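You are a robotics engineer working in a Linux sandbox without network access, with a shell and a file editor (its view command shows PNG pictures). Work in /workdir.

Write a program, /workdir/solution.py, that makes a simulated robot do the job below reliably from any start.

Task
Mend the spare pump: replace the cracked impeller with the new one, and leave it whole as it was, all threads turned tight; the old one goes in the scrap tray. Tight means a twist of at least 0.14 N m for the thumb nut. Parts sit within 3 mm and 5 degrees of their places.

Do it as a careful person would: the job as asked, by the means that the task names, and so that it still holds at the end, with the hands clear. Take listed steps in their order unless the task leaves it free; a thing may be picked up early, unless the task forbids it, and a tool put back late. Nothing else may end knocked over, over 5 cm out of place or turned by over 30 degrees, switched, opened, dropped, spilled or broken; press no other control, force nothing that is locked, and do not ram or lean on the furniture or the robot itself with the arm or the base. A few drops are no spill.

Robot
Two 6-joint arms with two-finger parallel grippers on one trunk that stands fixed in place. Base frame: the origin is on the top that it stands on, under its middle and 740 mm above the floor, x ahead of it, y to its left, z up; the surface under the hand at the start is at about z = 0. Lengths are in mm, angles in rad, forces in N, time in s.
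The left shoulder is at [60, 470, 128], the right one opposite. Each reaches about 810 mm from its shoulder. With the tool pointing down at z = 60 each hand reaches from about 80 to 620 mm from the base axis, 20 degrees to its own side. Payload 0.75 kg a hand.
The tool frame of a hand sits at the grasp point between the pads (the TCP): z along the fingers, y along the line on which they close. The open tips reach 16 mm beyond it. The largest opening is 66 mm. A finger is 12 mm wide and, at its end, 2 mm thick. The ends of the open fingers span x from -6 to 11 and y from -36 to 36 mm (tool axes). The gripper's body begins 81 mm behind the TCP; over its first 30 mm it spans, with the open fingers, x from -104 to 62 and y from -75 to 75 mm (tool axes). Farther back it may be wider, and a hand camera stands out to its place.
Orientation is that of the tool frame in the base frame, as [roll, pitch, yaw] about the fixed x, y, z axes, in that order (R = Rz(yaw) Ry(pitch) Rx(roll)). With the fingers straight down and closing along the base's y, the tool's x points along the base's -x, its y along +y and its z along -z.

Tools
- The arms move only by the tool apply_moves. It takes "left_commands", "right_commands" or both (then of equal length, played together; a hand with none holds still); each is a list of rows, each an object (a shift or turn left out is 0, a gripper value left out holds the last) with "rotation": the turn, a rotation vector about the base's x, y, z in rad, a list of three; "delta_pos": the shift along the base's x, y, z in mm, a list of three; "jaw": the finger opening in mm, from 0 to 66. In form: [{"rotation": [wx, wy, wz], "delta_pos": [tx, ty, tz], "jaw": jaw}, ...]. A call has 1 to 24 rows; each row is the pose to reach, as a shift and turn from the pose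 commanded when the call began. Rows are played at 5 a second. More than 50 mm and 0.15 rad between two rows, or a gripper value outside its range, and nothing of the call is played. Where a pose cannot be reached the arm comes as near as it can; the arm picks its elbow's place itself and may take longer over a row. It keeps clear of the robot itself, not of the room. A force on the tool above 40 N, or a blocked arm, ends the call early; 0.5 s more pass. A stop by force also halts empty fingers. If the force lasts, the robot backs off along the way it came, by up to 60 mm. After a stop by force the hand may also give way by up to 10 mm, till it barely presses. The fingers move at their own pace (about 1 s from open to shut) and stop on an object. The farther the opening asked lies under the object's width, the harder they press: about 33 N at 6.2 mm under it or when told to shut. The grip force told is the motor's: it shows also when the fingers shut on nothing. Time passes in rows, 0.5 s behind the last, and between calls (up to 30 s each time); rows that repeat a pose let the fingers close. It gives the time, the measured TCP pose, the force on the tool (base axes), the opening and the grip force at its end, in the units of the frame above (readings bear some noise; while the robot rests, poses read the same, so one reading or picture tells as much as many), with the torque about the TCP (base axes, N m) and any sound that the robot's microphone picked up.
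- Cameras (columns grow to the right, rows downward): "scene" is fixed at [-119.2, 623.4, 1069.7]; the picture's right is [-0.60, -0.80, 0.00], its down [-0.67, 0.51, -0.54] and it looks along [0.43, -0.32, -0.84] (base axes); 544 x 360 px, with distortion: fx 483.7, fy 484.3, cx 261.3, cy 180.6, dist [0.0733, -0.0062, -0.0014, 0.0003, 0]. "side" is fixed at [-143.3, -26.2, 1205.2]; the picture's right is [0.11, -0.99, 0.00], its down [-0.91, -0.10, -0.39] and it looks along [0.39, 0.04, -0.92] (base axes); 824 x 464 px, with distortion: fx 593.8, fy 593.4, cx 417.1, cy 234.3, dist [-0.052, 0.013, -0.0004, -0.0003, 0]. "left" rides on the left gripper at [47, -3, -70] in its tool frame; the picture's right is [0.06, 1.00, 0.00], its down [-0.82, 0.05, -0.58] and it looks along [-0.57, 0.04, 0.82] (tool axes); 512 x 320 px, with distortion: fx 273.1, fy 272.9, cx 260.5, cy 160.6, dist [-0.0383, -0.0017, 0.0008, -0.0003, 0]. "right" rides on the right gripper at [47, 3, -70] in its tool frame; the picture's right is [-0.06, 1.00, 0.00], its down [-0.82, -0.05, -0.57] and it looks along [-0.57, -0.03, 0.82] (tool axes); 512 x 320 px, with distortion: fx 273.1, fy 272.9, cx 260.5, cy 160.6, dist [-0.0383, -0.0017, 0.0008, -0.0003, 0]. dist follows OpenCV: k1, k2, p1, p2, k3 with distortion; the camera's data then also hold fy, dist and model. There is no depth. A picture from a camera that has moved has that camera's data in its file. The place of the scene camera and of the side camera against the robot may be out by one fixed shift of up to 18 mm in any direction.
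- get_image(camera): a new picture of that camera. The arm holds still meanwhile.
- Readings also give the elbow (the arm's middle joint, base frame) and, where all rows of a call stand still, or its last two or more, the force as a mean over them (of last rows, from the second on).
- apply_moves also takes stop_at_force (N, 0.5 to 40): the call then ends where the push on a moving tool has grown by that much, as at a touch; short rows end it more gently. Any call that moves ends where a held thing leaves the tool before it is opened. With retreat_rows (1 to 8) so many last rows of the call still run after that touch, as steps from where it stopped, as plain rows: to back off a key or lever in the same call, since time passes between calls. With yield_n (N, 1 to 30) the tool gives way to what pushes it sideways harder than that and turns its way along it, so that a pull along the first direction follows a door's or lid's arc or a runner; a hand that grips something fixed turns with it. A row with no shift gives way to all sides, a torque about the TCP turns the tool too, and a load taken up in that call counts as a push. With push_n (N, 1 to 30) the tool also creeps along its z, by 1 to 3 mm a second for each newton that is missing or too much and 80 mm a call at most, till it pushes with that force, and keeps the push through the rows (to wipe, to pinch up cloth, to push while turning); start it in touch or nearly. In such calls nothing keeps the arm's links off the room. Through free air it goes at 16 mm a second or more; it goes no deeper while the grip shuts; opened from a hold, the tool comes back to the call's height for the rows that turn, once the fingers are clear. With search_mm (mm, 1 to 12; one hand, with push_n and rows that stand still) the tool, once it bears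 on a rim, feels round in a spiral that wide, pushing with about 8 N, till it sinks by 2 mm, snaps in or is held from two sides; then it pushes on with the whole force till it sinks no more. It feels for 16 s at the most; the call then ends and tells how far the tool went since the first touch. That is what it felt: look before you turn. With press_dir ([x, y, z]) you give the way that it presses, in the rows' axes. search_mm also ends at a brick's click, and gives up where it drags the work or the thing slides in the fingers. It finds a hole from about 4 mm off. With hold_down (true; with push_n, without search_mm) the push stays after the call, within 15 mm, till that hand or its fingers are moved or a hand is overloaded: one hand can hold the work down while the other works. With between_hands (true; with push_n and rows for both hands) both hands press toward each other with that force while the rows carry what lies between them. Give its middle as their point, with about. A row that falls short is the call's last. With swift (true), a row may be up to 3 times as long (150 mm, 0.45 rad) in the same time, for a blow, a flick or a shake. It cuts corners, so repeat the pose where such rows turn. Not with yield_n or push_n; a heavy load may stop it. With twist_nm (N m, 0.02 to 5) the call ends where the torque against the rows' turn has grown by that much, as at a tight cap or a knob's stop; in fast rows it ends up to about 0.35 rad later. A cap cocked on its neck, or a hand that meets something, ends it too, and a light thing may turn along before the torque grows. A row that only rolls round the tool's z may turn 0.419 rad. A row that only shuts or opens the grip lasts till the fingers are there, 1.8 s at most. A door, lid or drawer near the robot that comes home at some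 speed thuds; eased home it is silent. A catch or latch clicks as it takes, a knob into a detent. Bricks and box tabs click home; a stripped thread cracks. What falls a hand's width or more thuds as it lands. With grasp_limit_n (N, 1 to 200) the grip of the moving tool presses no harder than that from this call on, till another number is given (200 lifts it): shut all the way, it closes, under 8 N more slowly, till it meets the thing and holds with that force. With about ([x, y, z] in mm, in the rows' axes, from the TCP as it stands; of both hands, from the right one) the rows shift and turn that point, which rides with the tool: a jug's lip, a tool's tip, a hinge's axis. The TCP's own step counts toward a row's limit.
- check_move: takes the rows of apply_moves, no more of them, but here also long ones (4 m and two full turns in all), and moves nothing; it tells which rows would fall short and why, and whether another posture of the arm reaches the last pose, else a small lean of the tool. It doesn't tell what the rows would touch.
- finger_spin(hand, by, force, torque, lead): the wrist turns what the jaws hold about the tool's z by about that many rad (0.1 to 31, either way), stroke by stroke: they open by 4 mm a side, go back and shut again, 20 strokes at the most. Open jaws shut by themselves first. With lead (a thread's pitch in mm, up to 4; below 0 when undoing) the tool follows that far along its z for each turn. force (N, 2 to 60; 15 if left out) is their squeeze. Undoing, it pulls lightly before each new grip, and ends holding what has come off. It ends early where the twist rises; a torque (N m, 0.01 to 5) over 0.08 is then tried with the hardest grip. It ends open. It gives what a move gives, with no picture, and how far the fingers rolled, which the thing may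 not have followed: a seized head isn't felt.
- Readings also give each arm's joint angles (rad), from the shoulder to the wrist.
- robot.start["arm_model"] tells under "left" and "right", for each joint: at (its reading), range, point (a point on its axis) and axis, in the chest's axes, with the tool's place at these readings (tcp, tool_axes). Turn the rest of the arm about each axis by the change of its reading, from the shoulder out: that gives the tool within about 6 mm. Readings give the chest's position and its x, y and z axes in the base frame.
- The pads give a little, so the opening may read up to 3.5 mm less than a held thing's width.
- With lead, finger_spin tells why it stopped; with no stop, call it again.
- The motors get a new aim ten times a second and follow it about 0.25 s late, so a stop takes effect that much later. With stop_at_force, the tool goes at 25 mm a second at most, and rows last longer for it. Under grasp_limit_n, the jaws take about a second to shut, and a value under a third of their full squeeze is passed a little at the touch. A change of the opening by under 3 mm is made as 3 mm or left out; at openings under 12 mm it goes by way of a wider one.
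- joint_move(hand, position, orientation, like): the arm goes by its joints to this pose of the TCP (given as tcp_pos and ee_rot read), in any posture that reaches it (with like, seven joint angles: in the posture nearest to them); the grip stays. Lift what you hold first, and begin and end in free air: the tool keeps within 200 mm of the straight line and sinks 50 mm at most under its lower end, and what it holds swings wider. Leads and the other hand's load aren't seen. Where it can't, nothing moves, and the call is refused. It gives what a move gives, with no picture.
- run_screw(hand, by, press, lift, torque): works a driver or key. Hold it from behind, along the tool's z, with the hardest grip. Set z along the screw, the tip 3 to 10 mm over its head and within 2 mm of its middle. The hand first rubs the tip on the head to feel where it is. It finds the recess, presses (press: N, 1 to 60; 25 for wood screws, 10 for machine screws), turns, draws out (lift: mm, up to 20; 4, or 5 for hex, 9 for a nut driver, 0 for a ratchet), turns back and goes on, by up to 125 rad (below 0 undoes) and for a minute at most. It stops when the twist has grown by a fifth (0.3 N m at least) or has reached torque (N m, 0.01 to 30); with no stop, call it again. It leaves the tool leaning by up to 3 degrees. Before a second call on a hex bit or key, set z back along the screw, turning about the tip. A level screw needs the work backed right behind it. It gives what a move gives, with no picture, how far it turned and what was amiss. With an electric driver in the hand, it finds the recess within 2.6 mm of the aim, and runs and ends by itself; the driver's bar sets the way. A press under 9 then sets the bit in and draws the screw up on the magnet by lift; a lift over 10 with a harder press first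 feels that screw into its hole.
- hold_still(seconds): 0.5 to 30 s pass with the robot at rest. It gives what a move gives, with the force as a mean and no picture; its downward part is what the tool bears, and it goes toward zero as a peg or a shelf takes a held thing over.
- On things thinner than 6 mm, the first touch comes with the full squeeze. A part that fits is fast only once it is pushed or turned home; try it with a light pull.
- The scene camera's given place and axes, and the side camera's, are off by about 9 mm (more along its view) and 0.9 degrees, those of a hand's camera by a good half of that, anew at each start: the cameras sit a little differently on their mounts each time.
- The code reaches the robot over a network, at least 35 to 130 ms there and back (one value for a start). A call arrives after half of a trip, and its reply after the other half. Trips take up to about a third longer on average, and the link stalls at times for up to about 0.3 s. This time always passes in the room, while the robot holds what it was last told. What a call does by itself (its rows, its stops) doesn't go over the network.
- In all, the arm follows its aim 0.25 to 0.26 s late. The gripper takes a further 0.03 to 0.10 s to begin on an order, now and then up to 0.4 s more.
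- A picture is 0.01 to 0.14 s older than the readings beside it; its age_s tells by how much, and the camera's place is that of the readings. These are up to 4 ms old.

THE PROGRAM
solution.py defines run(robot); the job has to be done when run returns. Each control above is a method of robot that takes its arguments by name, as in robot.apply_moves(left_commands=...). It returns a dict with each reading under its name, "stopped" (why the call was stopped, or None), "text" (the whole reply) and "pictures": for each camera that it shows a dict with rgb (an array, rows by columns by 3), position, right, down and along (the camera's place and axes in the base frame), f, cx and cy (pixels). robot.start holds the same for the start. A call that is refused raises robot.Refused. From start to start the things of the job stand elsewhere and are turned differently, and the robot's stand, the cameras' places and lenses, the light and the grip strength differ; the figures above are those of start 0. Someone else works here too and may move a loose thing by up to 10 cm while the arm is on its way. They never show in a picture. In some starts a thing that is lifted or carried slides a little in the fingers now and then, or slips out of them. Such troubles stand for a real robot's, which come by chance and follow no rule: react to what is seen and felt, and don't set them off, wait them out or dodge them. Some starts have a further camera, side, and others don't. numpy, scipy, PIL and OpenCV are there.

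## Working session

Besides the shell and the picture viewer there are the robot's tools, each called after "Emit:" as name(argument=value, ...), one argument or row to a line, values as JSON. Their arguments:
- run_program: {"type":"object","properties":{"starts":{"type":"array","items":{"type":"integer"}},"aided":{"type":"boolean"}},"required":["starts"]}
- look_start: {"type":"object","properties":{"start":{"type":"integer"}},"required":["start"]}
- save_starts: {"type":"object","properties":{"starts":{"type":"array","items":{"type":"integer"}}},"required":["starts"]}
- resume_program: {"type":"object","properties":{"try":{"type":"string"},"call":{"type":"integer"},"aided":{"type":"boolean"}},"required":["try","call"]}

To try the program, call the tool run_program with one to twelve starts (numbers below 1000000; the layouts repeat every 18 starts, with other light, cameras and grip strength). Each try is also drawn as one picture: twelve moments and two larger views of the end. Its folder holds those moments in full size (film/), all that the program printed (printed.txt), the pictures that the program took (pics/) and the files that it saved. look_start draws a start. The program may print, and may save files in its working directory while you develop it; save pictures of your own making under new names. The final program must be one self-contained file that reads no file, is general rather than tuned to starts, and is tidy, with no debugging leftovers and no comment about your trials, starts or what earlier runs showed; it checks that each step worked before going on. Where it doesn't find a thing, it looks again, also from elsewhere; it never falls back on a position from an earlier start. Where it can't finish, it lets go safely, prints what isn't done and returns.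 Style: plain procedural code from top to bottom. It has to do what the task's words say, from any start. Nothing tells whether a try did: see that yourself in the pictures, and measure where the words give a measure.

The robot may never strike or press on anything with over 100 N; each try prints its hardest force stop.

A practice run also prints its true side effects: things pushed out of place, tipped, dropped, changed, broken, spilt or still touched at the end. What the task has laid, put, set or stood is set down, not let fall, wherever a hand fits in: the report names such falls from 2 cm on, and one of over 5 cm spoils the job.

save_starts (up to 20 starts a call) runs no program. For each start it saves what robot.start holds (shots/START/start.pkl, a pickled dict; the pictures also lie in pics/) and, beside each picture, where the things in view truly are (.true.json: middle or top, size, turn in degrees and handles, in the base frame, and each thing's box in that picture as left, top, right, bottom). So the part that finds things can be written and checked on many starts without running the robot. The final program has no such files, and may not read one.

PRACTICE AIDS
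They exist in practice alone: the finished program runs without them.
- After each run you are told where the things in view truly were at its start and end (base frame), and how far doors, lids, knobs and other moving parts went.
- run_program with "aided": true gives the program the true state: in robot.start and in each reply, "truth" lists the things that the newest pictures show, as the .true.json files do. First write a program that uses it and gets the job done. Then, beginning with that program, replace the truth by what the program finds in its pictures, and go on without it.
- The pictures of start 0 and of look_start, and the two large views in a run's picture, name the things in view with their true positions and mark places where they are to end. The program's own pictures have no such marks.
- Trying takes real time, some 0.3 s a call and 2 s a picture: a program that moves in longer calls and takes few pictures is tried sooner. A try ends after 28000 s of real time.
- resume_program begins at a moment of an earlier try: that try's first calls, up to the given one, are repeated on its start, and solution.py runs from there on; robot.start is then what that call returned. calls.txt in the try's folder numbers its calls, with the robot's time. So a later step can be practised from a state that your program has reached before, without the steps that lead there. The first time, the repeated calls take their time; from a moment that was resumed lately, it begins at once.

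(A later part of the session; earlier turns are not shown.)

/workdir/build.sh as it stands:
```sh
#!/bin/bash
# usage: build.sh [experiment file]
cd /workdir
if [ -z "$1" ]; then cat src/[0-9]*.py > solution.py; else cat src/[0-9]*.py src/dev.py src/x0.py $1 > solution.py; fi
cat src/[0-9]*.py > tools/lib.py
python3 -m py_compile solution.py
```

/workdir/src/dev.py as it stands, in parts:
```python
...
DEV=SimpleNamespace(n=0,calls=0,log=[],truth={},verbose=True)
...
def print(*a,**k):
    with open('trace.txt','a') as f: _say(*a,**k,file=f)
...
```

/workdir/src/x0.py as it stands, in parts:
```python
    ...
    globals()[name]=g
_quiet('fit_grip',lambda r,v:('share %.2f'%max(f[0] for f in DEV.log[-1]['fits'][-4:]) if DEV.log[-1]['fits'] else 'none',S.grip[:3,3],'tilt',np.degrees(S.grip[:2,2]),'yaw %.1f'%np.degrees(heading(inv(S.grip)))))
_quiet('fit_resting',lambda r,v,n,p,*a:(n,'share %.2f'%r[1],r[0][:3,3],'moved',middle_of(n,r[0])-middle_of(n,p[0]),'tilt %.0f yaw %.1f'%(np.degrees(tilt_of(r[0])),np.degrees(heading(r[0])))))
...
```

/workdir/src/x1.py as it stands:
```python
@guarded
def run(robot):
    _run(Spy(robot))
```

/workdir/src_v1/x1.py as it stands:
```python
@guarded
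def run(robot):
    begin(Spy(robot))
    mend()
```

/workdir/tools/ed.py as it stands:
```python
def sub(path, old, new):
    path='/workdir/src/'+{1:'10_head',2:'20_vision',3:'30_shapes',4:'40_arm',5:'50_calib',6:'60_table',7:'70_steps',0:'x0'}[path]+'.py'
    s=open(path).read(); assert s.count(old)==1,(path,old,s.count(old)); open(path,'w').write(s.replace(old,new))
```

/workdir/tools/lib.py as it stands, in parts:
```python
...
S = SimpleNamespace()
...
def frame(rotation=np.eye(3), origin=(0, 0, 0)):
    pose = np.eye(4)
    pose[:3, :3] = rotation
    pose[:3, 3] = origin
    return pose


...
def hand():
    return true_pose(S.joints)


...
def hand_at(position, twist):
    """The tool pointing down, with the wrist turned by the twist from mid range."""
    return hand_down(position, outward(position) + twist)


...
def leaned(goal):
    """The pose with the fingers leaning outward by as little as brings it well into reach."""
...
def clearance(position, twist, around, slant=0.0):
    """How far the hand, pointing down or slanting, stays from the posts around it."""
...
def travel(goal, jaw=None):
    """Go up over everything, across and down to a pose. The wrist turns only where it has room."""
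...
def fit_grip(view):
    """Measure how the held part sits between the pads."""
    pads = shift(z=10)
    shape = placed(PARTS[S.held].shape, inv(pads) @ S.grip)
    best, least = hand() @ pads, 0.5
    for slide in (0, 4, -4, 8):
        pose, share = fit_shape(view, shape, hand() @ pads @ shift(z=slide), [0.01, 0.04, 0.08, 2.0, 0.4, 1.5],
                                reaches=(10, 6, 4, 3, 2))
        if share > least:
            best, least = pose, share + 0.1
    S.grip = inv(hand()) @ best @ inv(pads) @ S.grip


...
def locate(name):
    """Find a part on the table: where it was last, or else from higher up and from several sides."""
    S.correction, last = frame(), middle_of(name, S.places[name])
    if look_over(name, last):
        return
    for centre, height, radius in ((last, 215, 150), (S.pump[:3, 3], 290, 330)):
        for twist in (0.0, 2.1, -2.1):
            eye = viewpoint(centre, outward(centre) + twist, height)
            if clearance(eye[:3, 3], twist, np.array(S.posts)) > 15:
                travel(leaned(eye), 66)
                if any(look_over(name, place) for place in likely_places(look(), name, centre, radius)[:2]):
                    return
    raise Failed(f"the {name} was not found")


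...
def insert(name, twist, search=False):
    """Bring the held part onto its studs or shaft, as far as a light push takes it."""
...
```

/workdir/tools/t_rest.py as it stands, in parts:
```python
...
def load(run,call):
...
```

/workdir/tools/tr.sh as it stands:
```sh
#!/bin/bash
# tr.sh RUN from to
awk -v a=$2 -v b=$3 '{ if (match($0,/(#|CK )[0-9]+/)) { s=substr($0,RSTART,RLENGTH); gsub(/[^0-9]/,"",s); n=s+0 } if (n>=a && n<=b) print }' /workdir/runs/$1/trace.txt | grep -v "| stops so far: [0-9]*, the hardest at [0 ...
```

```bash
cd /workdir && tools/tr.sh 045_start16 625 705 220; sed -n 655,668p runs/045_start16/calls.txt | cut -c1-400
```

```text
 #625 t933 line_up(22, 0.4) hand [ 47.69 -0.81 163.2 ] lean [-0.41 -3.24] yaw79.5 F [1.7, -7.8, 1.3] Tz 0.01 jaw 18.9 lead [ 3. -0.4 0.1]
 #631 t940 feel_down(128.6,) 1.4 hand [ 48.38 0.57 153.33] lean [-0.12 -4.12] yaw79.6 F [1.4, -4.4, 8.7] Tz -0.01 jaw 18.9 lead [ 2.3 -1.7 -7.8]
 #632 fit_grip share 0.40 [-3.04 0.24 24.14] tilt [5.15 0.06] yaw 120.8
 #633 t943 roll(5.37,) hand [ 51.13 -0.16 145.33] lean [ 0.86 -2.68] yaw132.4 F [2.9, -8.9, 4.1] Tz 0.0 jaw 18.9 lead [-0.5 -1. 0.2]
 #635 t947 comes_off() 1.0 hand [ 49.17 1.37 159.05] lean [ 1.45 -1.73] yaw132.8 F [-0.1, 1.3, -1.9] Tz 0.0 jaw 18.9 lead [ 2.4 -2.9 4.9]
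 #638 t952 roll(-5.36,) hand [ 50.37 -1.51 179.9 ] lean [-1.56 0.53] yaw79.2 F [2.0, -8.8, -0.1] Tz -0.01 jaw 18.9 lead [2.1 0.7 4.6]
 #641 pump fit 0.90 [-0.11 0.13 -0.13] [0.98 0.25 0.41]
 #641 fit_grip share 0.42 [-3.72 0.33 24.57] tilt [7.82 0.1 ] yaw 120.7
 #643 t958 line_up(22, 0.4) hand [ 47.96 -0.14 166.45] lean [-1.55 -7.88] yaw79.3 F [1.9, -5.4, 1.8] Tz 0.0 jaw 18.9 lead [ 3. -0.3 0.2]
 #644 pump fit 0.93 [-0.03 0.01 -0.06] [ 0.34 0.07 -0.49]
 #644 fit_grip share 0.32 [-4.14 0.1 24.65] tilt [9.63 0.2 ] yaw 121.4
 #648 t965 line_up(22, 0.4) hand [ 48.5 -0.09 165.44] lean [-1.69 -9.51] yaw79.9 F [1.9, -7.0, 1.5] Tz -0.01 jaw 18.9 lead [ 3. -0.4 0.2]
 #653 t971 feel_down(128.6,) 1.0 hand [ 48.53 1.42 154.59] lean [-1.41 -9.96] yaw79.7 F [1.1, -3.7, 6.9] Tz -0.01 jaw 18.9 lead [ 3. -1.8 -6.2]
 #654 fit_grip share 0.35 [-4.2 0.08 24.32] tilt [10.87 0.17] yaw 121.3
 #655 apply_moves | the left tool went since the first touch: [1.6, -3.9, -0.6]
 #656 t989 feel_down(128.6,) 0.5 hand [ 50.76 -2.05 153.75] lean [ -0.77 -11.72] yaw80.4 F [2.8, -2.6, 14.2] Tz -0.02 jaw 18.9 lead [ 0.1 -0.4 -2.9]
 #657 apply_moves | heard: thud / stopped in row 11 (left hand): the held thing left the tool; the commanded pose is now the measured one
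CK 657 == let_go first nut
CK 657 == find_again first nut first nut
SLIP first nut at [188.05 -7.53 118.79] rel [35.84 -9.17]
 #661 apply_moves | stopped in row 3 (left hand): the force on the tool passed its limit at 45 N (the readings are from after the stop); the commanded pose is now the measured one
 #661 FAILED the arm met something on its way <- find_again locate travel go_above go
CK 661 == let_go 
CK 664 == screw_on first nut 
 #667 t1008 roll(-0.68,) hand [ 33.49 0.7 182.97] lean [0.31 0.65] yaw-75.4 F [-2.2, 7.5, -2.4] Tz 0.02 jaw 30.8 lead [ 3.2 -0.8 1.3]
 likely first nut []
 #671 t1018 roll(-2.18,) hand [ 20.35 49.33 220.94] lean [-0.57 0.97] yaw50.0 F [-0.5, 1.3, -0.7] Tz -0.02 jaw 65.8 lead [ 2.7 -0.1 1. ]
 likely first nut []
 #674 t1031 roll(4.38,) hand [ -4.68 -52.01 217.6 ] lean [-1.31 -1.11] yaw154.6 F [-1.9, 8.3, -4.5] Tz 0.02 jaw 65.8 lead [4.8 1.4 1. ]
 likely first nut [array([113.21, -67.04])]
 #678 t1043 roll(-2.2,) hand [ 89.29 -24.65 214.21] lean [1.68 0.04] yaw-70.1 F [0.1, -1.5, -1.4] Tz -0.03 jaw 65.8 lead [ 1.8 2.3 12.5]
 likely first nut [array([ 150.32, -204.67]), array([ 136.85, -229.48])]
 #681 t1071 roll(2.26,) hand [-16.6 83.8 300.05] lean [-1.2 -0.6] yaw152.3 F [-0.9, 5.8, -4.1] Tz 0.0 jaw 65.8 lead [ 2.6 0.9 -0.4]
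 likely first nut [array([ 148.61, -199.62]), array([ 123.19, -202.93]), array([ 74.47, -210.2 ])]
 #686 fit_resting first nut share 0.70 [ 155. -222.88 9.93] moved [ 5.24 -13.69 0. ] tilt 61 yaw 96.8
 #692 fit_resting first nut share 0.74 [ 111.9 -220.82 9.92] moved [ -1.84 -15.99 0. ] tilt 61 yaw 11.4
 #692 FAILED the first nut was not found <- see_through screw_on start_thread fetch locate
CK 692 == let_go 
CK 695 == screw_on first nut 
 #697 t1115 roll(-2.34,) hand [ -30.94 -204.46 184.96] lean [ 4.66 -34.96] yaw-84.2 F [1.3, -13.3, 1.3] Tz 0.0 jaw 30.8 lead [ 2.4 2. 23.4]
 likely first nut []
 #699 FAILED a pose is out of the arm's reach <- screw_on start_thread fetch locate leaned
Stopped: a pose is out of the arm's reach. Not done: turn the first nut tight; turn the second nut tight; turn the third nut tight.
CK 699 == let_go 
655 987.6 s apply_moves
656 988.6 s apply_moves
657 992.3 s apply_moves
658 993.1 s apply_moves
659 999.1 s apply_moves
660 1000.3 s apply_moves
661 1001.5 s apply_moves
662 1002.3 s apply_moves
663 1003.7 s apply_moves
664 1004.8 s apply_moves
665 1006.1 s apply_moves
666 1006.9 s apply_moves
667 1008.1 s apply_moves
668 1009.3 s apply_moves
```

```bash
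cd /workdir && grep -h "fit_grip share" runs/045_*/trace.txt | awk '{print $4}' | sort -n | awk '{a[NR]=$1} END {for (i=1;i<=25;i++) printf "%s ",a[i]; print "... n=",NR, "median", a[int(NR/2)]}'; for d in runs/045_*; do grep -H "fit_grip share 0\.[0-6]" $d/trace.txt | cut -c1-150; done
```

```text
0.08 0.10 0.10 0.10 0.11 0.12 0.12 0.12 0.12 0.12 0.13 0.14 0.14 0.14 0.14 0.14 0.15 0.15 0.15 0.15 0.15 0.15 0.16 0.16 0.16 ... n= 216 median 0.33
runs/045_start0/trace.txt:   #74 fit_grip share 0.15 [ 0.34  0.04 21.31] tilt [-0.03 -0.06] yaw -180.0
runs/045_start0/trace.txt:   #143 fit_grip share 0.22 [-0.23  0.09 21.74] tilt [ 0.34 -0.03] yaw -180.0
runs/045_start0/trace.txt:   #210 fit_grip share 0.32 [ 1.71  0.07 21.02] tilt [ 0.43 -0.06] yaw -180.0
runs/045_start0/trace.txt:   #235 fit_grip share 0.32 [ 1.94  0.41 62.25] tilt [-0.16 -0.5 ] yaw 176.2
runs/045_start0/trace.txt:   #260 fit_grip share 0.28 [ 0.67 -0.03 18.65] tilt [-0.16 -0.17] yaw 176.3
runs/045_start0/trace.txt:   #287 fit_grip share 0.40 [-0.33 -0.46 31.19] tilt [2.9  0.76] yaw 180.0
runs/045_start0/trace.txt:   #346 fit_grip share 0.50 [ 3.28  0.04 28.89] tilt [-1.07 -0.18] yaw 89.9
runs/045_start0/trace.txt:   #350 fit_grip share 0.53 [ 3.27  0.04 28.9 ] tilt [-1.05 -0.08] yaw 89.9
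runs/045_start0/trace.txt:   #395 fit_grip share 0.23 [-0.12 -0.   17.71] tilt [ 0.06 -0.67] yaw 179.4
runs/045_start0/trace.txt:   #402 fit_grip share 0.23 [-0.29  0.02 17.89] tilt [ 0.06 -0.71] yaw 179.4
runs/045_start0/trace.txt:   #439 fit_grip share 0.28 [ 0.75  0.   62.74] tilt [-0.43  0.  ] yaw -163.4
runs/045_start0/trace.txt:   #443 fit_grip share 0.26 [ 0.75  0.   62.74] tilt [-0.43  0.  ] yaw -163.4
runs/045_start0/trace.txt:   #456 fit_grip share 0.22 [ 0.75 -0.   62.74] tilt [-0.43  0.  ] yaw -163.4
runs/045_start0/trace.txt:   #459 fit_grip share 0.24 [ 0.75 -0.   62.74] tilt [-0.43  0.  ] yaw -163.4
runs/045_start0/trace.txt:   #462 fit_grip share 0.24 [ 0.75 -0.   62.74] tilt [-0.43  0.  ] yaw -163.4
runs/045_start0/trace.txt:   #465 fit_grip share 0.18 [ 0.75 -0.   62.74] tilt [-0.43  0.  ] yaw -163.4
runs/045_start0/trace.txt:   #468 fit_grip share 0.29 [ 0.75 -0.   62.74] tilt [-0.43  0.  ] yaw -163.4
runs/045_start0/trace.txt:   #473 fit_grip share 0.28 [ 0.75 -0.   62.74] tilt [-0.43  0.  ] yaw -163.4
runs/045_start0/trace.txt:   #480 fit_grip share 0.18 [ 0.1   0.9  61.61] tilt [-0.73 -0.89] yaw -168.4
runs/045_start0/trace.txt:   #483 fit_grip share 0.29 [ 0.33  0.94 61.36] tilt [-1.   -0.94] yaw -168.3
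runs/045_start0/trace.txt:   #486 fit_grip share 0.27 [ 0.13  0.91 61.04] tilt [-0.72 -0.94] yaw -168.2
runs/045_start0/trace.txt:   #489 fit_grip share 0.31 [-0.56  1.37 60.84] tilt [ 0.1  -1.42] yaw -168.1
runs/045_start0/trace.txt:   #492 fit_grip share 0.31 [-0.57  1.37 60.81] tilt [ 0.14 -1.47] yaw -168.1
runs/045_start0/trace.txt:   #496 fit_grip share 0.33 [-0.58  1.32 60.81] tilt [ 0.16 -1.43] yaw -168.1
runs/045_start0/trace.txt:   #538 fit_grip share 0.27 [ 0.77  0.04 20.86] tilt [ 0.19 -0.06] yaw -134.3
runs/045_start0/trace.txt:   #542 fit_grip share 0.24 [ 0.84  0.05 20.83] tilt [-0.14 -0.1 ] yaw -134.3
runs/045_start0/trace.txt:   #550 fit_grip share 0.34 [ 0.7   0.05 20.88] tilt [ 0.52 -0.15] yaw -134.3
runs/045_start0/trace.txt:   #714 fit_grip share 0.28 [-0.49  0.14 25.81] tilt [ 0.09 -0.12] yaw 121.7
runs/045_start0/trace.txt:   #832 fit_grip share 0.37 [ 0.72  0.04 19.91] tilt [-0.45 -0.17] yaw -17.9
runs/045_start0/trace.txt:   #839 fit_grip share 0.25 [ 0.7   0.02 19.96] tilt [-0.52 -0.19] yaw -18.0
runs/045_start1/trace.txt:   #61 fit_grip share 0.29 [-2.42  0.11 23.83] tilt [-2.57 -0.06] yaw -180.0
runs/045_start1/trace.txt:   #132 fit_grip share 0.10 [ 0.42  0.14 21.77] tilt [-0.24 -0.09] yaw -179.9
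runs/045_start1/trace.txt:   #191 fit_grip share 0.26 [-3.31  0.11 23.14] tilt [-0.83 -0.06] yaw 180.0
runs/045_start1/trace.txt:   #216 fit_grip share 0.35 [-0.34  0.02 63.11] tilt [0.33 0.02] yaw 157.1
runs/045_start1/trace.txt:   #273 fit_grip share 0.53 [ 1.09 -0.24 29.6 ] tilt [0.11 0.54] yaw 179.8
runs/045_start1/trace.txt:   #337 fit_grip share 0.52 [ 1.2   0.1  29.47] tilt [ 0.13 -0.03] yaw 89.8
runs/045_start1/trace.txt:   #341 fit_grip share 0.42 [ 1.21  0.09 29.58] tilt [-0.03  0.07] yaw 89.7
runs/045_start1/trace.txt:   #433 fit_grip share 0.43 [ 0.01  0.22 62.12] tilt [-0.05 -0.23] yaw 152.8
runs/045_start1/trace.txt:   #437 fit_grip share 0.42 [-0.01  0.22 62.14] tilt [-0.03 -0.23] yaw 152.8
runs/045_start1/trace.txt:   #480 fit_grip share 0.16 [-0.03  0.11 22.11] tilt [-0.66 -0.29] yaw -126.2
runs/045_start1/trace.txt:   #482 fit_grip share 0.08 [ 0.11  0.16 22.15] tilt [-1.91 -0.3 ] yaw -126.2
runs/045_start1/trace.txt:   #489 fit_grip share 0.10 [ 0.2   0.11 22.58] tilt [-2.09 -0.33] yaw -126.1
runs/045_start1/trace.txt:   #593 fit_grip share 0.14 [-0.11  0.15 21.67] tilt [-0.88 -0.16] yaw 14.3
runs/045_start1/trace.txt:   #596 fit_grip share 0.20 [ 0.    0.14 21.57] tilt [-1.47 -0.14] yaw 14.3
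runs/045_start1/trace.txt:   #706 fit_grip share 0.16 [ 0.16  0.09 22.23] tilt [-1.56 -0.08] yaw 4.9
runs/045_start1/trace.txt:   #711 fit_grip share 0.15 [ 0.03  0.06 22.1 ] tilt [-0.49 -0.11] yaw 5.0
runs/045_start11/trace.txt:   #76 fit_grip share 0.32 [ 0.64  0.02 21.54] tilt [ 0.05 -0.02] yaw 180.0
runs/045_start11/trace.txt:   #136 fit_grip share 0.20 [-2.8   0.01 22.7 ] tilt [ 0.09 -0.08] yaw 180.0
runs/045_start11/trace.txt:   #211 fit_grip share 0.25 [ 0.23  0.14 20.88] tilt [-0.58 -0.12] yaw -180.0
runs/045_start11/trace.txt:   #236 fit_grip share 0.36 [ 0.03 -0.09 60.8 ] tilt [1.36 0.12] yaw 178.2
runs/045_start11/trace.txt:   #344 fit_grip share 0.60 [ 0.62  0.07 29.83] tilt [-0.49 -0.19] yaw 89.4
runs/045_start11/trace.txt:   #352 fit_grip share 0.43 [ 0.59  0.06 29.51] tilt [-0.   -0.25] yaw 89.6
runs/045_start11/trace.txt:   #361 fit_grip share 0.42 [ 0.62  0.06 29.63] tilt [-0.22 -0.19] yaw 89.5
runs/045_start11/trace.txt:   #447 fit_grip share 0.43 [ 0.99  0.14 62.35] tilt [-0.22 -0.13] yaw -161.7
runs/045_start11/trace.txt:   #452 fit_grip share 0.41 [ 0.91  0.17 62.44] tilt [-0.18 -0.14] yaw -161.9
runs/045_start11/trace.txt:   #459 fit_grip share 0.40 [ 1.34  0.13 62.35] tilt [-0.62 -0.11] yaw -162.1
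runs/045_start11/trace.txt:   #499 fit_grip share 0.27 [ 1.24 -0.05 22.13] tilt [-0.12  0.16] yaw 83.9
runs/045_start11/trace.txt:   #504 fit_grip share 0.27 [ 1.14 -0.02 22.26] tilt [-0.05  0.18] yaw 83.9
runs/045_start11/trace.txt:   #617 fit_grip share 0.24 [-0.6   0.04 21.89] tilt [-0.65  0.17] yaw 0.8
runs/045_start11/trace.txt:   #623 fit_grip share 0.12 [-0.66  0.05 21.97] tilt [-0.55  0.12] yaw 0.9
runs/045_start11/trace.txt:   #629 fit_grip share 0.32 [-0.53  0.06 21.84] tilt [-0.81  0.09] yaw 0.9
runs/045_start11/trace.txt:   #635 fit_grip share 0.17 [-0.96  0.11 21.72] tilt [0.43 0.  ] yaw 0.9
runs/045_start11/trace.txt:   #639 fit_grip share 0.20 [-1.06  0.14 21.76] tilt [ 0.66 -0.08] yaw 0.9
runs/045_start11/trace.txt:   #761 fit_grip share 0.19 [-1.05 -0.   22.38] tilt [-0.25  0.83] yaw 21.6
runs/045_start11/trace.txt:   #767 fit_grip share 0.14 [-1.11 -0.01 22.52] tilt [-0.53  0.76] yaw 21.6
runs/045_start13/trace.txt:   #85 fit_grip share 0.26 [ 0.52  0.06 21.53] tilt [-0.82  0.02] yaw -180.0
runs/045_start13/trace.txt:   #155 fit_grip share 0.15 [-1.48  0.07 21.81] tilt [ 0.45 -0.08] yaw -180.0
runs/045_start13/trace.txt:   #225 fit_grip share 0.25 [-1.16  0.15 21.33] tilt [ 0.57 -0.05] yaw -180.0
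runs/045_start13/trace.txt:   #309 fit_grip share 0.43 [ 0.72 -0.35 29.8 ] tilt [0.12 0.64] yaw 180.0
runs/045_start13/trace.txt:   #366 fit_grip share 0.57 [-1.12  0.11 29.26] tilt [-0.07 -0.17] yaw -0.3
runs/045_start13/trace.txt:   #371 fit_grip share 0.44 [-1.13  0.09 29.06] tilt [ 0.12 -0.09] yaw 0.0
runs/045_start13/trace.txt:   #380 fit_grip share 0.44 [-1.11  0.08 29.03] tilt [ 0.04 -0.17] yaw -0.3
runs/045_start13/trace.txt:   #482 fit_grip share 0.36 [ 0.46  0.12 61.63] tilt [-0.25 -0.13] yaw 153.1
runs/045_start13/trace.txt:   #487 fit_grip share 0.36 [ 0.44  0.13 61.66] tilt [-0.24 -0.13] yaw 153.1
runs/045_start13/trace.txt:   #496 fit_grip share 0.38 [ 0.59  0.09 61.62] tilt [-0.4  -0.08] yaw 153.1
runs/045_start13/trace.txt:   #533 fit_grip share 0.16 [ 0.68  0.34 20.95] tilt [-0.68 -0.06] yaw -163.6
runs/045_start13/trace.txt:   #539 fit_grip share 0.48 [ 0.42  0.4  21.17] tilt [-0.17 -0.03] yaw -163.5
runs/045_start13/trace.txt:   #551 fit_grip share 0.55 [ 0.55  0.21 20.9 ] tilt [-0.09 -0.1 ] yaw -163.6
runs/045_start13/trace.txt:   #666 fit_grip share 0.14 [-2.08  0.03 21.97] tilt [0.49 0.15] yaw 21.5
runs/045_start13/trace.txt:   #672 fit_grip share 0.13 [-2.16  0.06 22.1 ] tilt [0.59 0.12] yaw 21.4
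runs/045_start13/trace.txt:   #680 fit_grip share 0.12 [-2.13  0.01 21.98] tilt [0.49 0.1 ] yaw 21.6
runs/045_start14/trace.txt:   #76 fit_grip share 0.30 [ 0.34  0.28 23.5 ] tilt [-0.23 -0.01] yaw -179.8
runs/045_start14/trace.txt:   #144 fit_grip share 0.25 [-0.5   0.07 23.3 ] tilt [ 0.34 -0.06] yaw -179.9
runs/045_start14/trace.txt:   #208 fit_grip share 0.29 [ 0.57  0.03 21.62] tilt [-1.95 -0.  ] yaw -180.0
runs/045_start14/trace.txt:   #233 fit_grip share 0.43 [-0.06 -0.12 62.29] tilt [0.56 0.17] yaw 153.0
runs/045_start14/trace.txt:   #292 fit_grip share 0.62 [ 1.24 -0.04 29.04] tilt [0.15 0.02] yaw -179.7
runs/045_start14/trace.txt:   #350 fit_grip share 0.57 [-0.24  0.18 29.12] tilt [ 0.11 -0.58] yaw -180.0
runs/045_start14/trace.txt:   #356 fit_grip share 0.49 [-0.22  0.17 28.73] tilt [ 0.24 -0.49] yaw 179.9
runs/045_start14/trace.txt:   #450 fit_grip share 0.43 [-1.1   0.2  62.62] tilt [ 1.47 -0.19] yaw 169.2
runs/045_start14/trace.txt:   #456 fit_grip share 0.34 [-1.1   0.19 62.61] tilt [ 1.49 -0.2 ] yaw 169.1
runs/045_start14/trace.txt:   #464 fit_grip share 0.35 [-0.92  0.23 62.57] tilt [ 1.31 -0.24] yaw 169.0
runs/045_start14/trace.txt:   #496 fit_grip share 0.17 [ 0.48  0.1  20.39] tilt [-1.41 -0.06] yaw -128.2
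runs/045_start14/trace.txt:   #501 fit_grip share 0.11 [ 0.65  0.17 20.34] tilt [-2.44 -0.08] yaw -128.1
runs/045_start14/trace.txt:   #624 fit_grip share 0.17 [ 0.75 -0.01 23.09] tilt [-2.04  0.58] yaw 76.9
runs/045_start14/trace.txt:   #631 fit_grip share 0.27 [ 0.73 -0.02 23.23] tilt [-2.21  0.56] yaw 76.9
runs/045_start14/trace.txt:   #741 fit_grip share 0.12 [-0.39  0.09 21.05] tilt [-0.32  0.01] yaw -7.0
runs/045_start15/trace.txt:   #63 fit_grip share 0.34 [-2.09 -0.12 19.91] tilt [ 0.74 -0.01] yaw 180.0
runs/045_start15/trace.txt:   #133 fit_grip share 0.26 [ 0.52 -0.01 21.73] tilt [ 0.78 -0.07] yaw -180.0
runs/045_start15/trace.txt:   #229 fit_grip share 0.33 [ 0.52  0.16 62.32] tilt [ 0.49 -0.19] yaw 157.8
runs/045_start15/trace.txt:   #255 fit_grip share 0.26 [ 0.62  0.2  18.58] tilt [ 0.3  -0.14] yaw 158.1
runs/045_start15/trace.txt:   #286 fit_grip share 0.45 [ 0.31 -0.31 29.72] tilt [0.37 0.71] yaw -179.8
runs/045_start15/trace.txt:   #339 fit_grip share 0.53 [ 0.72  0.09 29.39] tilt [-0.22 -0.19] yaw -179.5
runs/045_start15/trace.txt:   #341 fit_grip share 0.44 [ 0.69  0.1  29.21] tilt [ 0.09 -0.24] yaw -179.5
runs/045_start15/trace.txt:   #441 fit_grip share 0.30 [ 0.    0.1  59.61] tilt [ 0.02 -0.14] yaw 153.5
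runs/045_start15/trace.txt:   #449 fit_grip share 0.31 [-0.63  0.11 60.44] tilt [ 0.96 -0.16] yaw 149.4
runs/045_start15/trace.txt:   #491 fit_grip share 0.22 [-1.49  0.23 21.56] tilt [-0.1  -0.29] yaw -126.3
runs/045_start15/trace.txt:   #496 fit_grip share 0.21 [-1.57  0.23 21.55] tilt [ 0.08 -0.39] yaw -126.2
runs/045_start15/trace.txt:   #600 fit_grip share 0.27 [-1.41  0.15 20.98] tilt [ 0.31 -0.16] yaw 0.7
runs/045_start15/trace.txt:   #603 fit_grip share 0.21 [-1.63  0.21 21.21] tilt [ 0.58 -0.2 ] yaw 0.5
runs/045_start15/trace.txt:   #710 fit_grip share 0.12 [-1.35  0.11 21.5 ] tilt [-1.08 -0.03] yaw 38.2
runs/045_start15/trace.txt:   #713 fit_grip share 0.21 [-1.47  0.15 21.61] tilt [-0.62 -0.05] yaw 38.0
runs/045_start16/trace.txt:   #68 fit_grip share 0.28 [-2.1   0.12 22.94] tilt [-0.29 -0.11] yaw -180.0
runs/045_start16/trace.txt:   #130 fit_grip share 0.22 [ 0.05  0.13 23.03] tilt [ 0.13 -0.08] yaw -180.0
runs/045_start16/trace.txt:   #188 fit_grip share 0.33 [-2.12  0.22 24.45] tilt [ 0.41 -0.04] yaw 179.9
runs/045_start16/trace.txt:   #214 fit_grip share 0.42 [-0.09 -0.21 62.84] tilt [0.01 0.22] yaw 151.7
runs/045_start16/trace.txt:   #278 fit_grip share 0.48 [ 0.95 -0.2  30.02] tilt [-0.09  0.49] yaw 179.7
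runs/045_start16/trace.txt:   #322 fit_grip share 0.60 [ 0.18 -0.1  29.  ] tilt [0.03 0.45] yaw 179.8
runs/045_start16/trace.txt:   #341 fit_grip share 0.46 [ 0.14 -0.01 34.  ] tilt [0.04 0.12] yaw 179.9
runs/045_start16/trace.txt:   #438 fit_grip share 0.50 [-0.05 -0.02 61.8 ] tilt [0.53 0.03] yaw 145.0
runs/045_start16/trace.txt:   #446 fit_grip share 0.43 [-0.09 -0.03 61.82] tilt [0.55 0.04] yaw 144.9
runs/045_start16/trace.txt:   #618 fit_grip share 0.43 [-1.67  0.13 22.83] tilt [ 1.48 -0.01] yaw 120.9
runs/045_start16/trace.txt:   #624 fit_grip share 0.26 [-2.26  0.24 23.25] tilt [ 3.35 -0.01] yaw 120.7
runs/045_start16/trace.txt:   #632 fit_grip share 0.40 [-3.04  0.24 24.14] tilt [5.15 0.06] yaw 120.8
runs/045_start16/trace.txt:   #641 fit_grip share 0.42 [-3.72  0.33 24.57] tilt [7.82 0.1 ] yaw 120.7
runs/045_start16/trace.txt:   #644 fit_grip share 0.32 [-4.14  0.1  24.65] tilt [9.63 0.2 ] yaw 121.4
runs/045_start16/trace.txt:   #654 fit_grip share 0.35 [-4.2   0.08 24.32] tilt [10.87  0.17] yaw 121.3
runs/045_start2/trace.txt:   #74 fit_grip share 0.31 [-1.15  0.16 21.05] tilt [0.02 0.05] yaw -180.0
runs/045_start2/trace.txt:   #136 fit_grip share 0.21 [-1.83 -0.14 20.42] tilt [ 0.19 -0.04] yaw -180.0
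runs/045_start2/trace.txt:   #209 fit_grip share 0.20 [-0.33  0.07 21.36] tilt [ 0.54 -0.06] yaw 180.0
runs/045_start2/trace.txt:   #240 fit_grip share 0.30 [ 0.48  0.1  62.03] tilt [ 0.47 -0.18] yaw 162.3
runs/045_start2/trace.txt:   #298 fit_grip share 0.45 [-0.42 -0.45 29.61] tilt [1.02 0.99] yaw -180.0
runs/045_start2/trace.txt:   #360 fit_grip share 0.57 [-1.36  0.11 29.21] tilt [-0.58 -0.23] yaw -90.1
runs/045_start2/trace.txt:   #366 fit_grip share 0.37 [-1.37  0.12 29.14] tilt [-0.44 -0.33] yaw -90.1
runs/045_start2/trace.txt:   #378 fit_grip share 0.42 [-1.37  0.1  29.14] tilt [-0.5  -0.27] yaw -90.1
runs/045_start2/trace.txt:   #475 fit_grip share 0.36 [ 2.22  0.14 62.14] tilt [-0.02 -0.13] yaw -153.5
runs/045_start2/trace.txt:   #483 fit_grip share 0.34 [ 2.22  0.15 62.16] tilt [-0.01 -0.14] yaw -153.5
runs/045_start2/trace.txt:   #490 fit_grip share 0.39 [ 2.41  0.52 62.05] tilt [-0.23 -0.57] yaw -153.5
runs/045_start2/trace.txt:   #520 fit_grip share 0.33 [ 0.76  0.07 21.03] tilt [ 0.39 -0.11] yaw -128.8
runs/045_start2/trace.txt:   #522 fit_grip share 0.59 [ 0.79  0.2  21.21] tilt [-0.03  0.  ] yaw -128.5
runs/045_start2/trace.txt:   #636 fit_grip share 0.19 [-0.38 -0.14 20.3 ] tilt [-0.04  0.02] yaw 48.9
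runs/045_start2/trace.txt:   #639 fit_grip share 0.18 [-0.19 -0.14 19.95] tilt [ 0.24 -0.03] yaw 48.9
runs/045_start2/trace.txt:   #646 fit_grip share 0.22 [-0.21 -0.1  19.98] tilt [0.14 0.01] yaw 48.9
runs/045_start2/trace.txt:   #652 fit_grip share 0.18 [-0.68 -0.07 19.91] tilt [0.97 0.02] yaw 48.9
runs/045_start2/trace.txt:   #659 fit_grip share 0.24 [-0.44 -0.05 19.64] tilt [0.76 0.08] yaw 49.0
runs/045_start2/trace.txt:   #777 fit_grip share 0.27 [-1.29 -0.07 20.09] tilt [0.13 0.18] yaw -0.3
runs/045_start2/trace.txt:   #781 fit_grip share 0.19 [-1.41  0.   20.26] tilt [0.11 0.22] yaw -0.6
runs/045_start2/trace.txt:   #789 fit_grip share 0.15 [-1.4  -0.08 20.24] tilt [0.18 0.19] yaw -0.3
runs/045_start3/trace.txt:   #73 fit_grip share 0.24 [ 0.51  0.11 22.09] tilt [-0.27 -0.06] yaw -180.0
runs/045_start3/trace.txt:   #130 fit_grip share 0.19 [-2.65  0.01 19.96] tilt [-0.2 -0.1] yaw -180.0
runs/045_start3/trace.txt:   #202 fit_grip share 0.18 [ 0.43  0.12 21.22] tilt [-0.82 -0.07] yaw -180.0
runs/045_start3/trace.txt:   #228 fit_grip share 0.36 [ 0.78  0.14 62.65] tilt [ 0.33 -0.14] yaw 175.9
runs/045_start3/trace.txt:   #281 fit_grip share 0.54 [-0.53 -0.36 30.35] tilt [1.21 0.68] yaw 179.6
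runs/045_start3/trace.txt:   #333 fit_grip share 0.49 [ 0.52 -0.   29.05] tilt [-0.31 -0.06] yaw 89.8
runs/045_start3/trace.txt:   #338 fit_grip share 0.40 [ 0.51 -0.01 28.82] tilt [-0.02 -0.11] yaw 89.9
runs/045_start3/trace.txt:   #424 fit_grip share 0.50 [ 1.41 -0.17 62.63] tilt [-0.09  0.2 ] yaw -164.3
runs/045_start3/trace.txt:   #426 fit_grip share 0.43 [ 1.41 -0.16 62.65] tilt [-0.11  0.18] yaw -164.2
runs/045_start3/trace.txt:   #463 fit_grip share 0.19 [ 0.68  0.01 21.36] tilt [-0.7   0.02] yaw -139.4
runs/045_start3/trace.txt:   #467 fit_grip share 0.27 [ 0.43  0.03 21.65] tilt [-0.21 -0.05] yaw -139.3
runs/045_start3/trace.txt:   #577 fit_grip share 0.15 [-0.04  0.1  20.71] tilt [-0.27 -0.04] yaw 61.6
runs/045_start3/trace.txt:   #580 fit_grip share 0.14 [-0.13  0.1  20.78] tilt [-0.04 -0.09] yaw 61.7
runs/045_start3/trace.txt:   #689 fit_grip share 0.14 [-0.32  0.08 21.5 ] tilt [-0.38 -0.21] yaw 16.6
runs/045_start3/trace.txt:   #693 fit_grip share 0.10 [-0.05  0.18 21.42] tilt [-1.71 -0.27] yaw 16.5
runs/045_start9/trace.txt:   #75 fit_grip share 0.17 [ 0.43  0.25 22.3 ] tilt [-0.02  0.01] yaw -180.0
runs/045_start9/trace.txt:   #146 fit_grip share 0.17 [-0.78  0.13 22.52] tilt [ 0.13 -0.04] yaw -180.0
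runs/045_start9/trace.txt:   #206 fit_grip share 0.29 [-2.14  0.03 21.94] tilt [ 0.17 -0.01] yaw 180.0
runs/045_start9/trace.txt:   #240 fit_grip share 0.33 [-0.1   0.37 61.46] tilt [ 0.31 -0.41] yaw 159.5
runs/045_start9/trace.txt:   #299 fit_grip share 0.49 [ 0.22 -0.31 30.21] tilt [0.71 0.76] yaw 180.0
runs/045_start9/trace.txt:   #363 fit_grip share 0.50 [ 0.67  0.26 29.36] tilt [-0.43 -0.52] yaw 179.4
runs/045_start9/trace.txt:   #372 fit_grip share 0.43 [ 0.67  0.22 29.16] tilt [-0.16 -0.24] yaw 179.4
runs/045_start9/trace.txt:   #426 fit_grip share 0.19 [ 0.18 -0.04 18.56] tilt [ 0.22 -0.22] yaw 179.8
runs/045_start9/trace.txt:   #485 fit_grip share 0.36 [-1.07 -0.11 61.57] tilt [0.29 0.16] yaw 179.2
runs/045_start9/trace.txt:   #491 fit_grip share 0.37 [-1.08 -0.08 61.55] tilt [0.3  0.13] yaw 179.2
runs/045_start9/trace.txt:   #544 fit_grip share 0.20 [ 2.29  0.12 20.63] tilt [-4.36 -0.48] yaw -161.2
runs/045_start9/trace.txt:   #551 fit_grip share 0.28 [ 2.38  0.2  20.53] tilt [-4.73 -0.58] yaw -160.8
runs/045_start9/trace.txt:   #719 fit_grip share 0.15 [-0.31  0.14 22.11] tilt [ 0.28 -0.26] yaw 14.2
runs/045_start9/trace.txt:   #725 fit_grip share 0.29 [-0.37  0.19 22.02] tilt [ 0.54 -0.27] yaw 14.2
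runs/045_start9/trace.txt:   #844 fit_grip share 0.18 [ 0.85  0.01 20.98] tilt [-0.46 -0.01] yaw -52.9
runs/045_start9/trace.txt:   #850 fit_grip share 0.12 [ 0.71  0.07 21.26] tilt [-0.43 -0.01] yaw -52.8
```

```bash
cd /workdir/tools && python3 - <<'E'
from ed import sub
sub(7,'''    """Measure how the held part sits between the pads."""''','''    """Measure how the held part sits between the pads. Returns how well it shows there."""''')
sub(7,'''    best, least = hand() @ pads, 0.5
''','''    best, shown = hand() @ pads, 0.4
''')
sub(7,'''        if share > least:
            best, least = pose, share + 0.1
    S.grip = inv(hand()) @ best @ inv(pads) @ S.grip
''','''        if share > shown + 0.1:
            best, shown = pose, share
    S.grip = inv(hand()) @ best @ inv(pads) @ S.grip
    return shown
''')
sub(7,'''            if clearance(eye[:3, 3], twist, np.array(S.posts)) > 15:
                travel(leaned(eye), 66)''','''            if 200 < norm(eye[:2, 3] - S.shoulder) < 620 and clearance(eye[:3, 3], twist, np.array(S.posts)) > 15:
                travel(leaned(eye), 66)''')
sub(0,'''('share %.2f'%max(f[0] for f in DEV.log[-1]['fits'][-4:]) if DEV.log[-1]['fits'] else 'none',''','''(S.held,'share %.2f'%r,''')
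E
cd /workdir && ./build.sh src/x1.py && cat > /tmp/reach.py <<'E'
import sys,pickle,glob; sys.path.insert(0,'/workdir/tools')
from lib import *
st,_=pickle.load(open(sorted(glob.glob('/workdir/runs/045_start0/ck_*.pkl'))[0],'rb')); vars(S).update(st); S.correction=frame()
for z in (50,110,185,215,290):
    ok=[]
    for d in range(120,800,10):
        try: leaned(hand_at([S.shoulder[0]+d*0.3,S.shoulder[1]-d*0.954,z],0)); ok.append(d)
        except Failed: pass
    print(z,ok[0],ok[-1])
E
python3 /tmp/reach.py
```

```text
50 120 740
110 120 730
185 120 710
215 120 700
290 120 660
```

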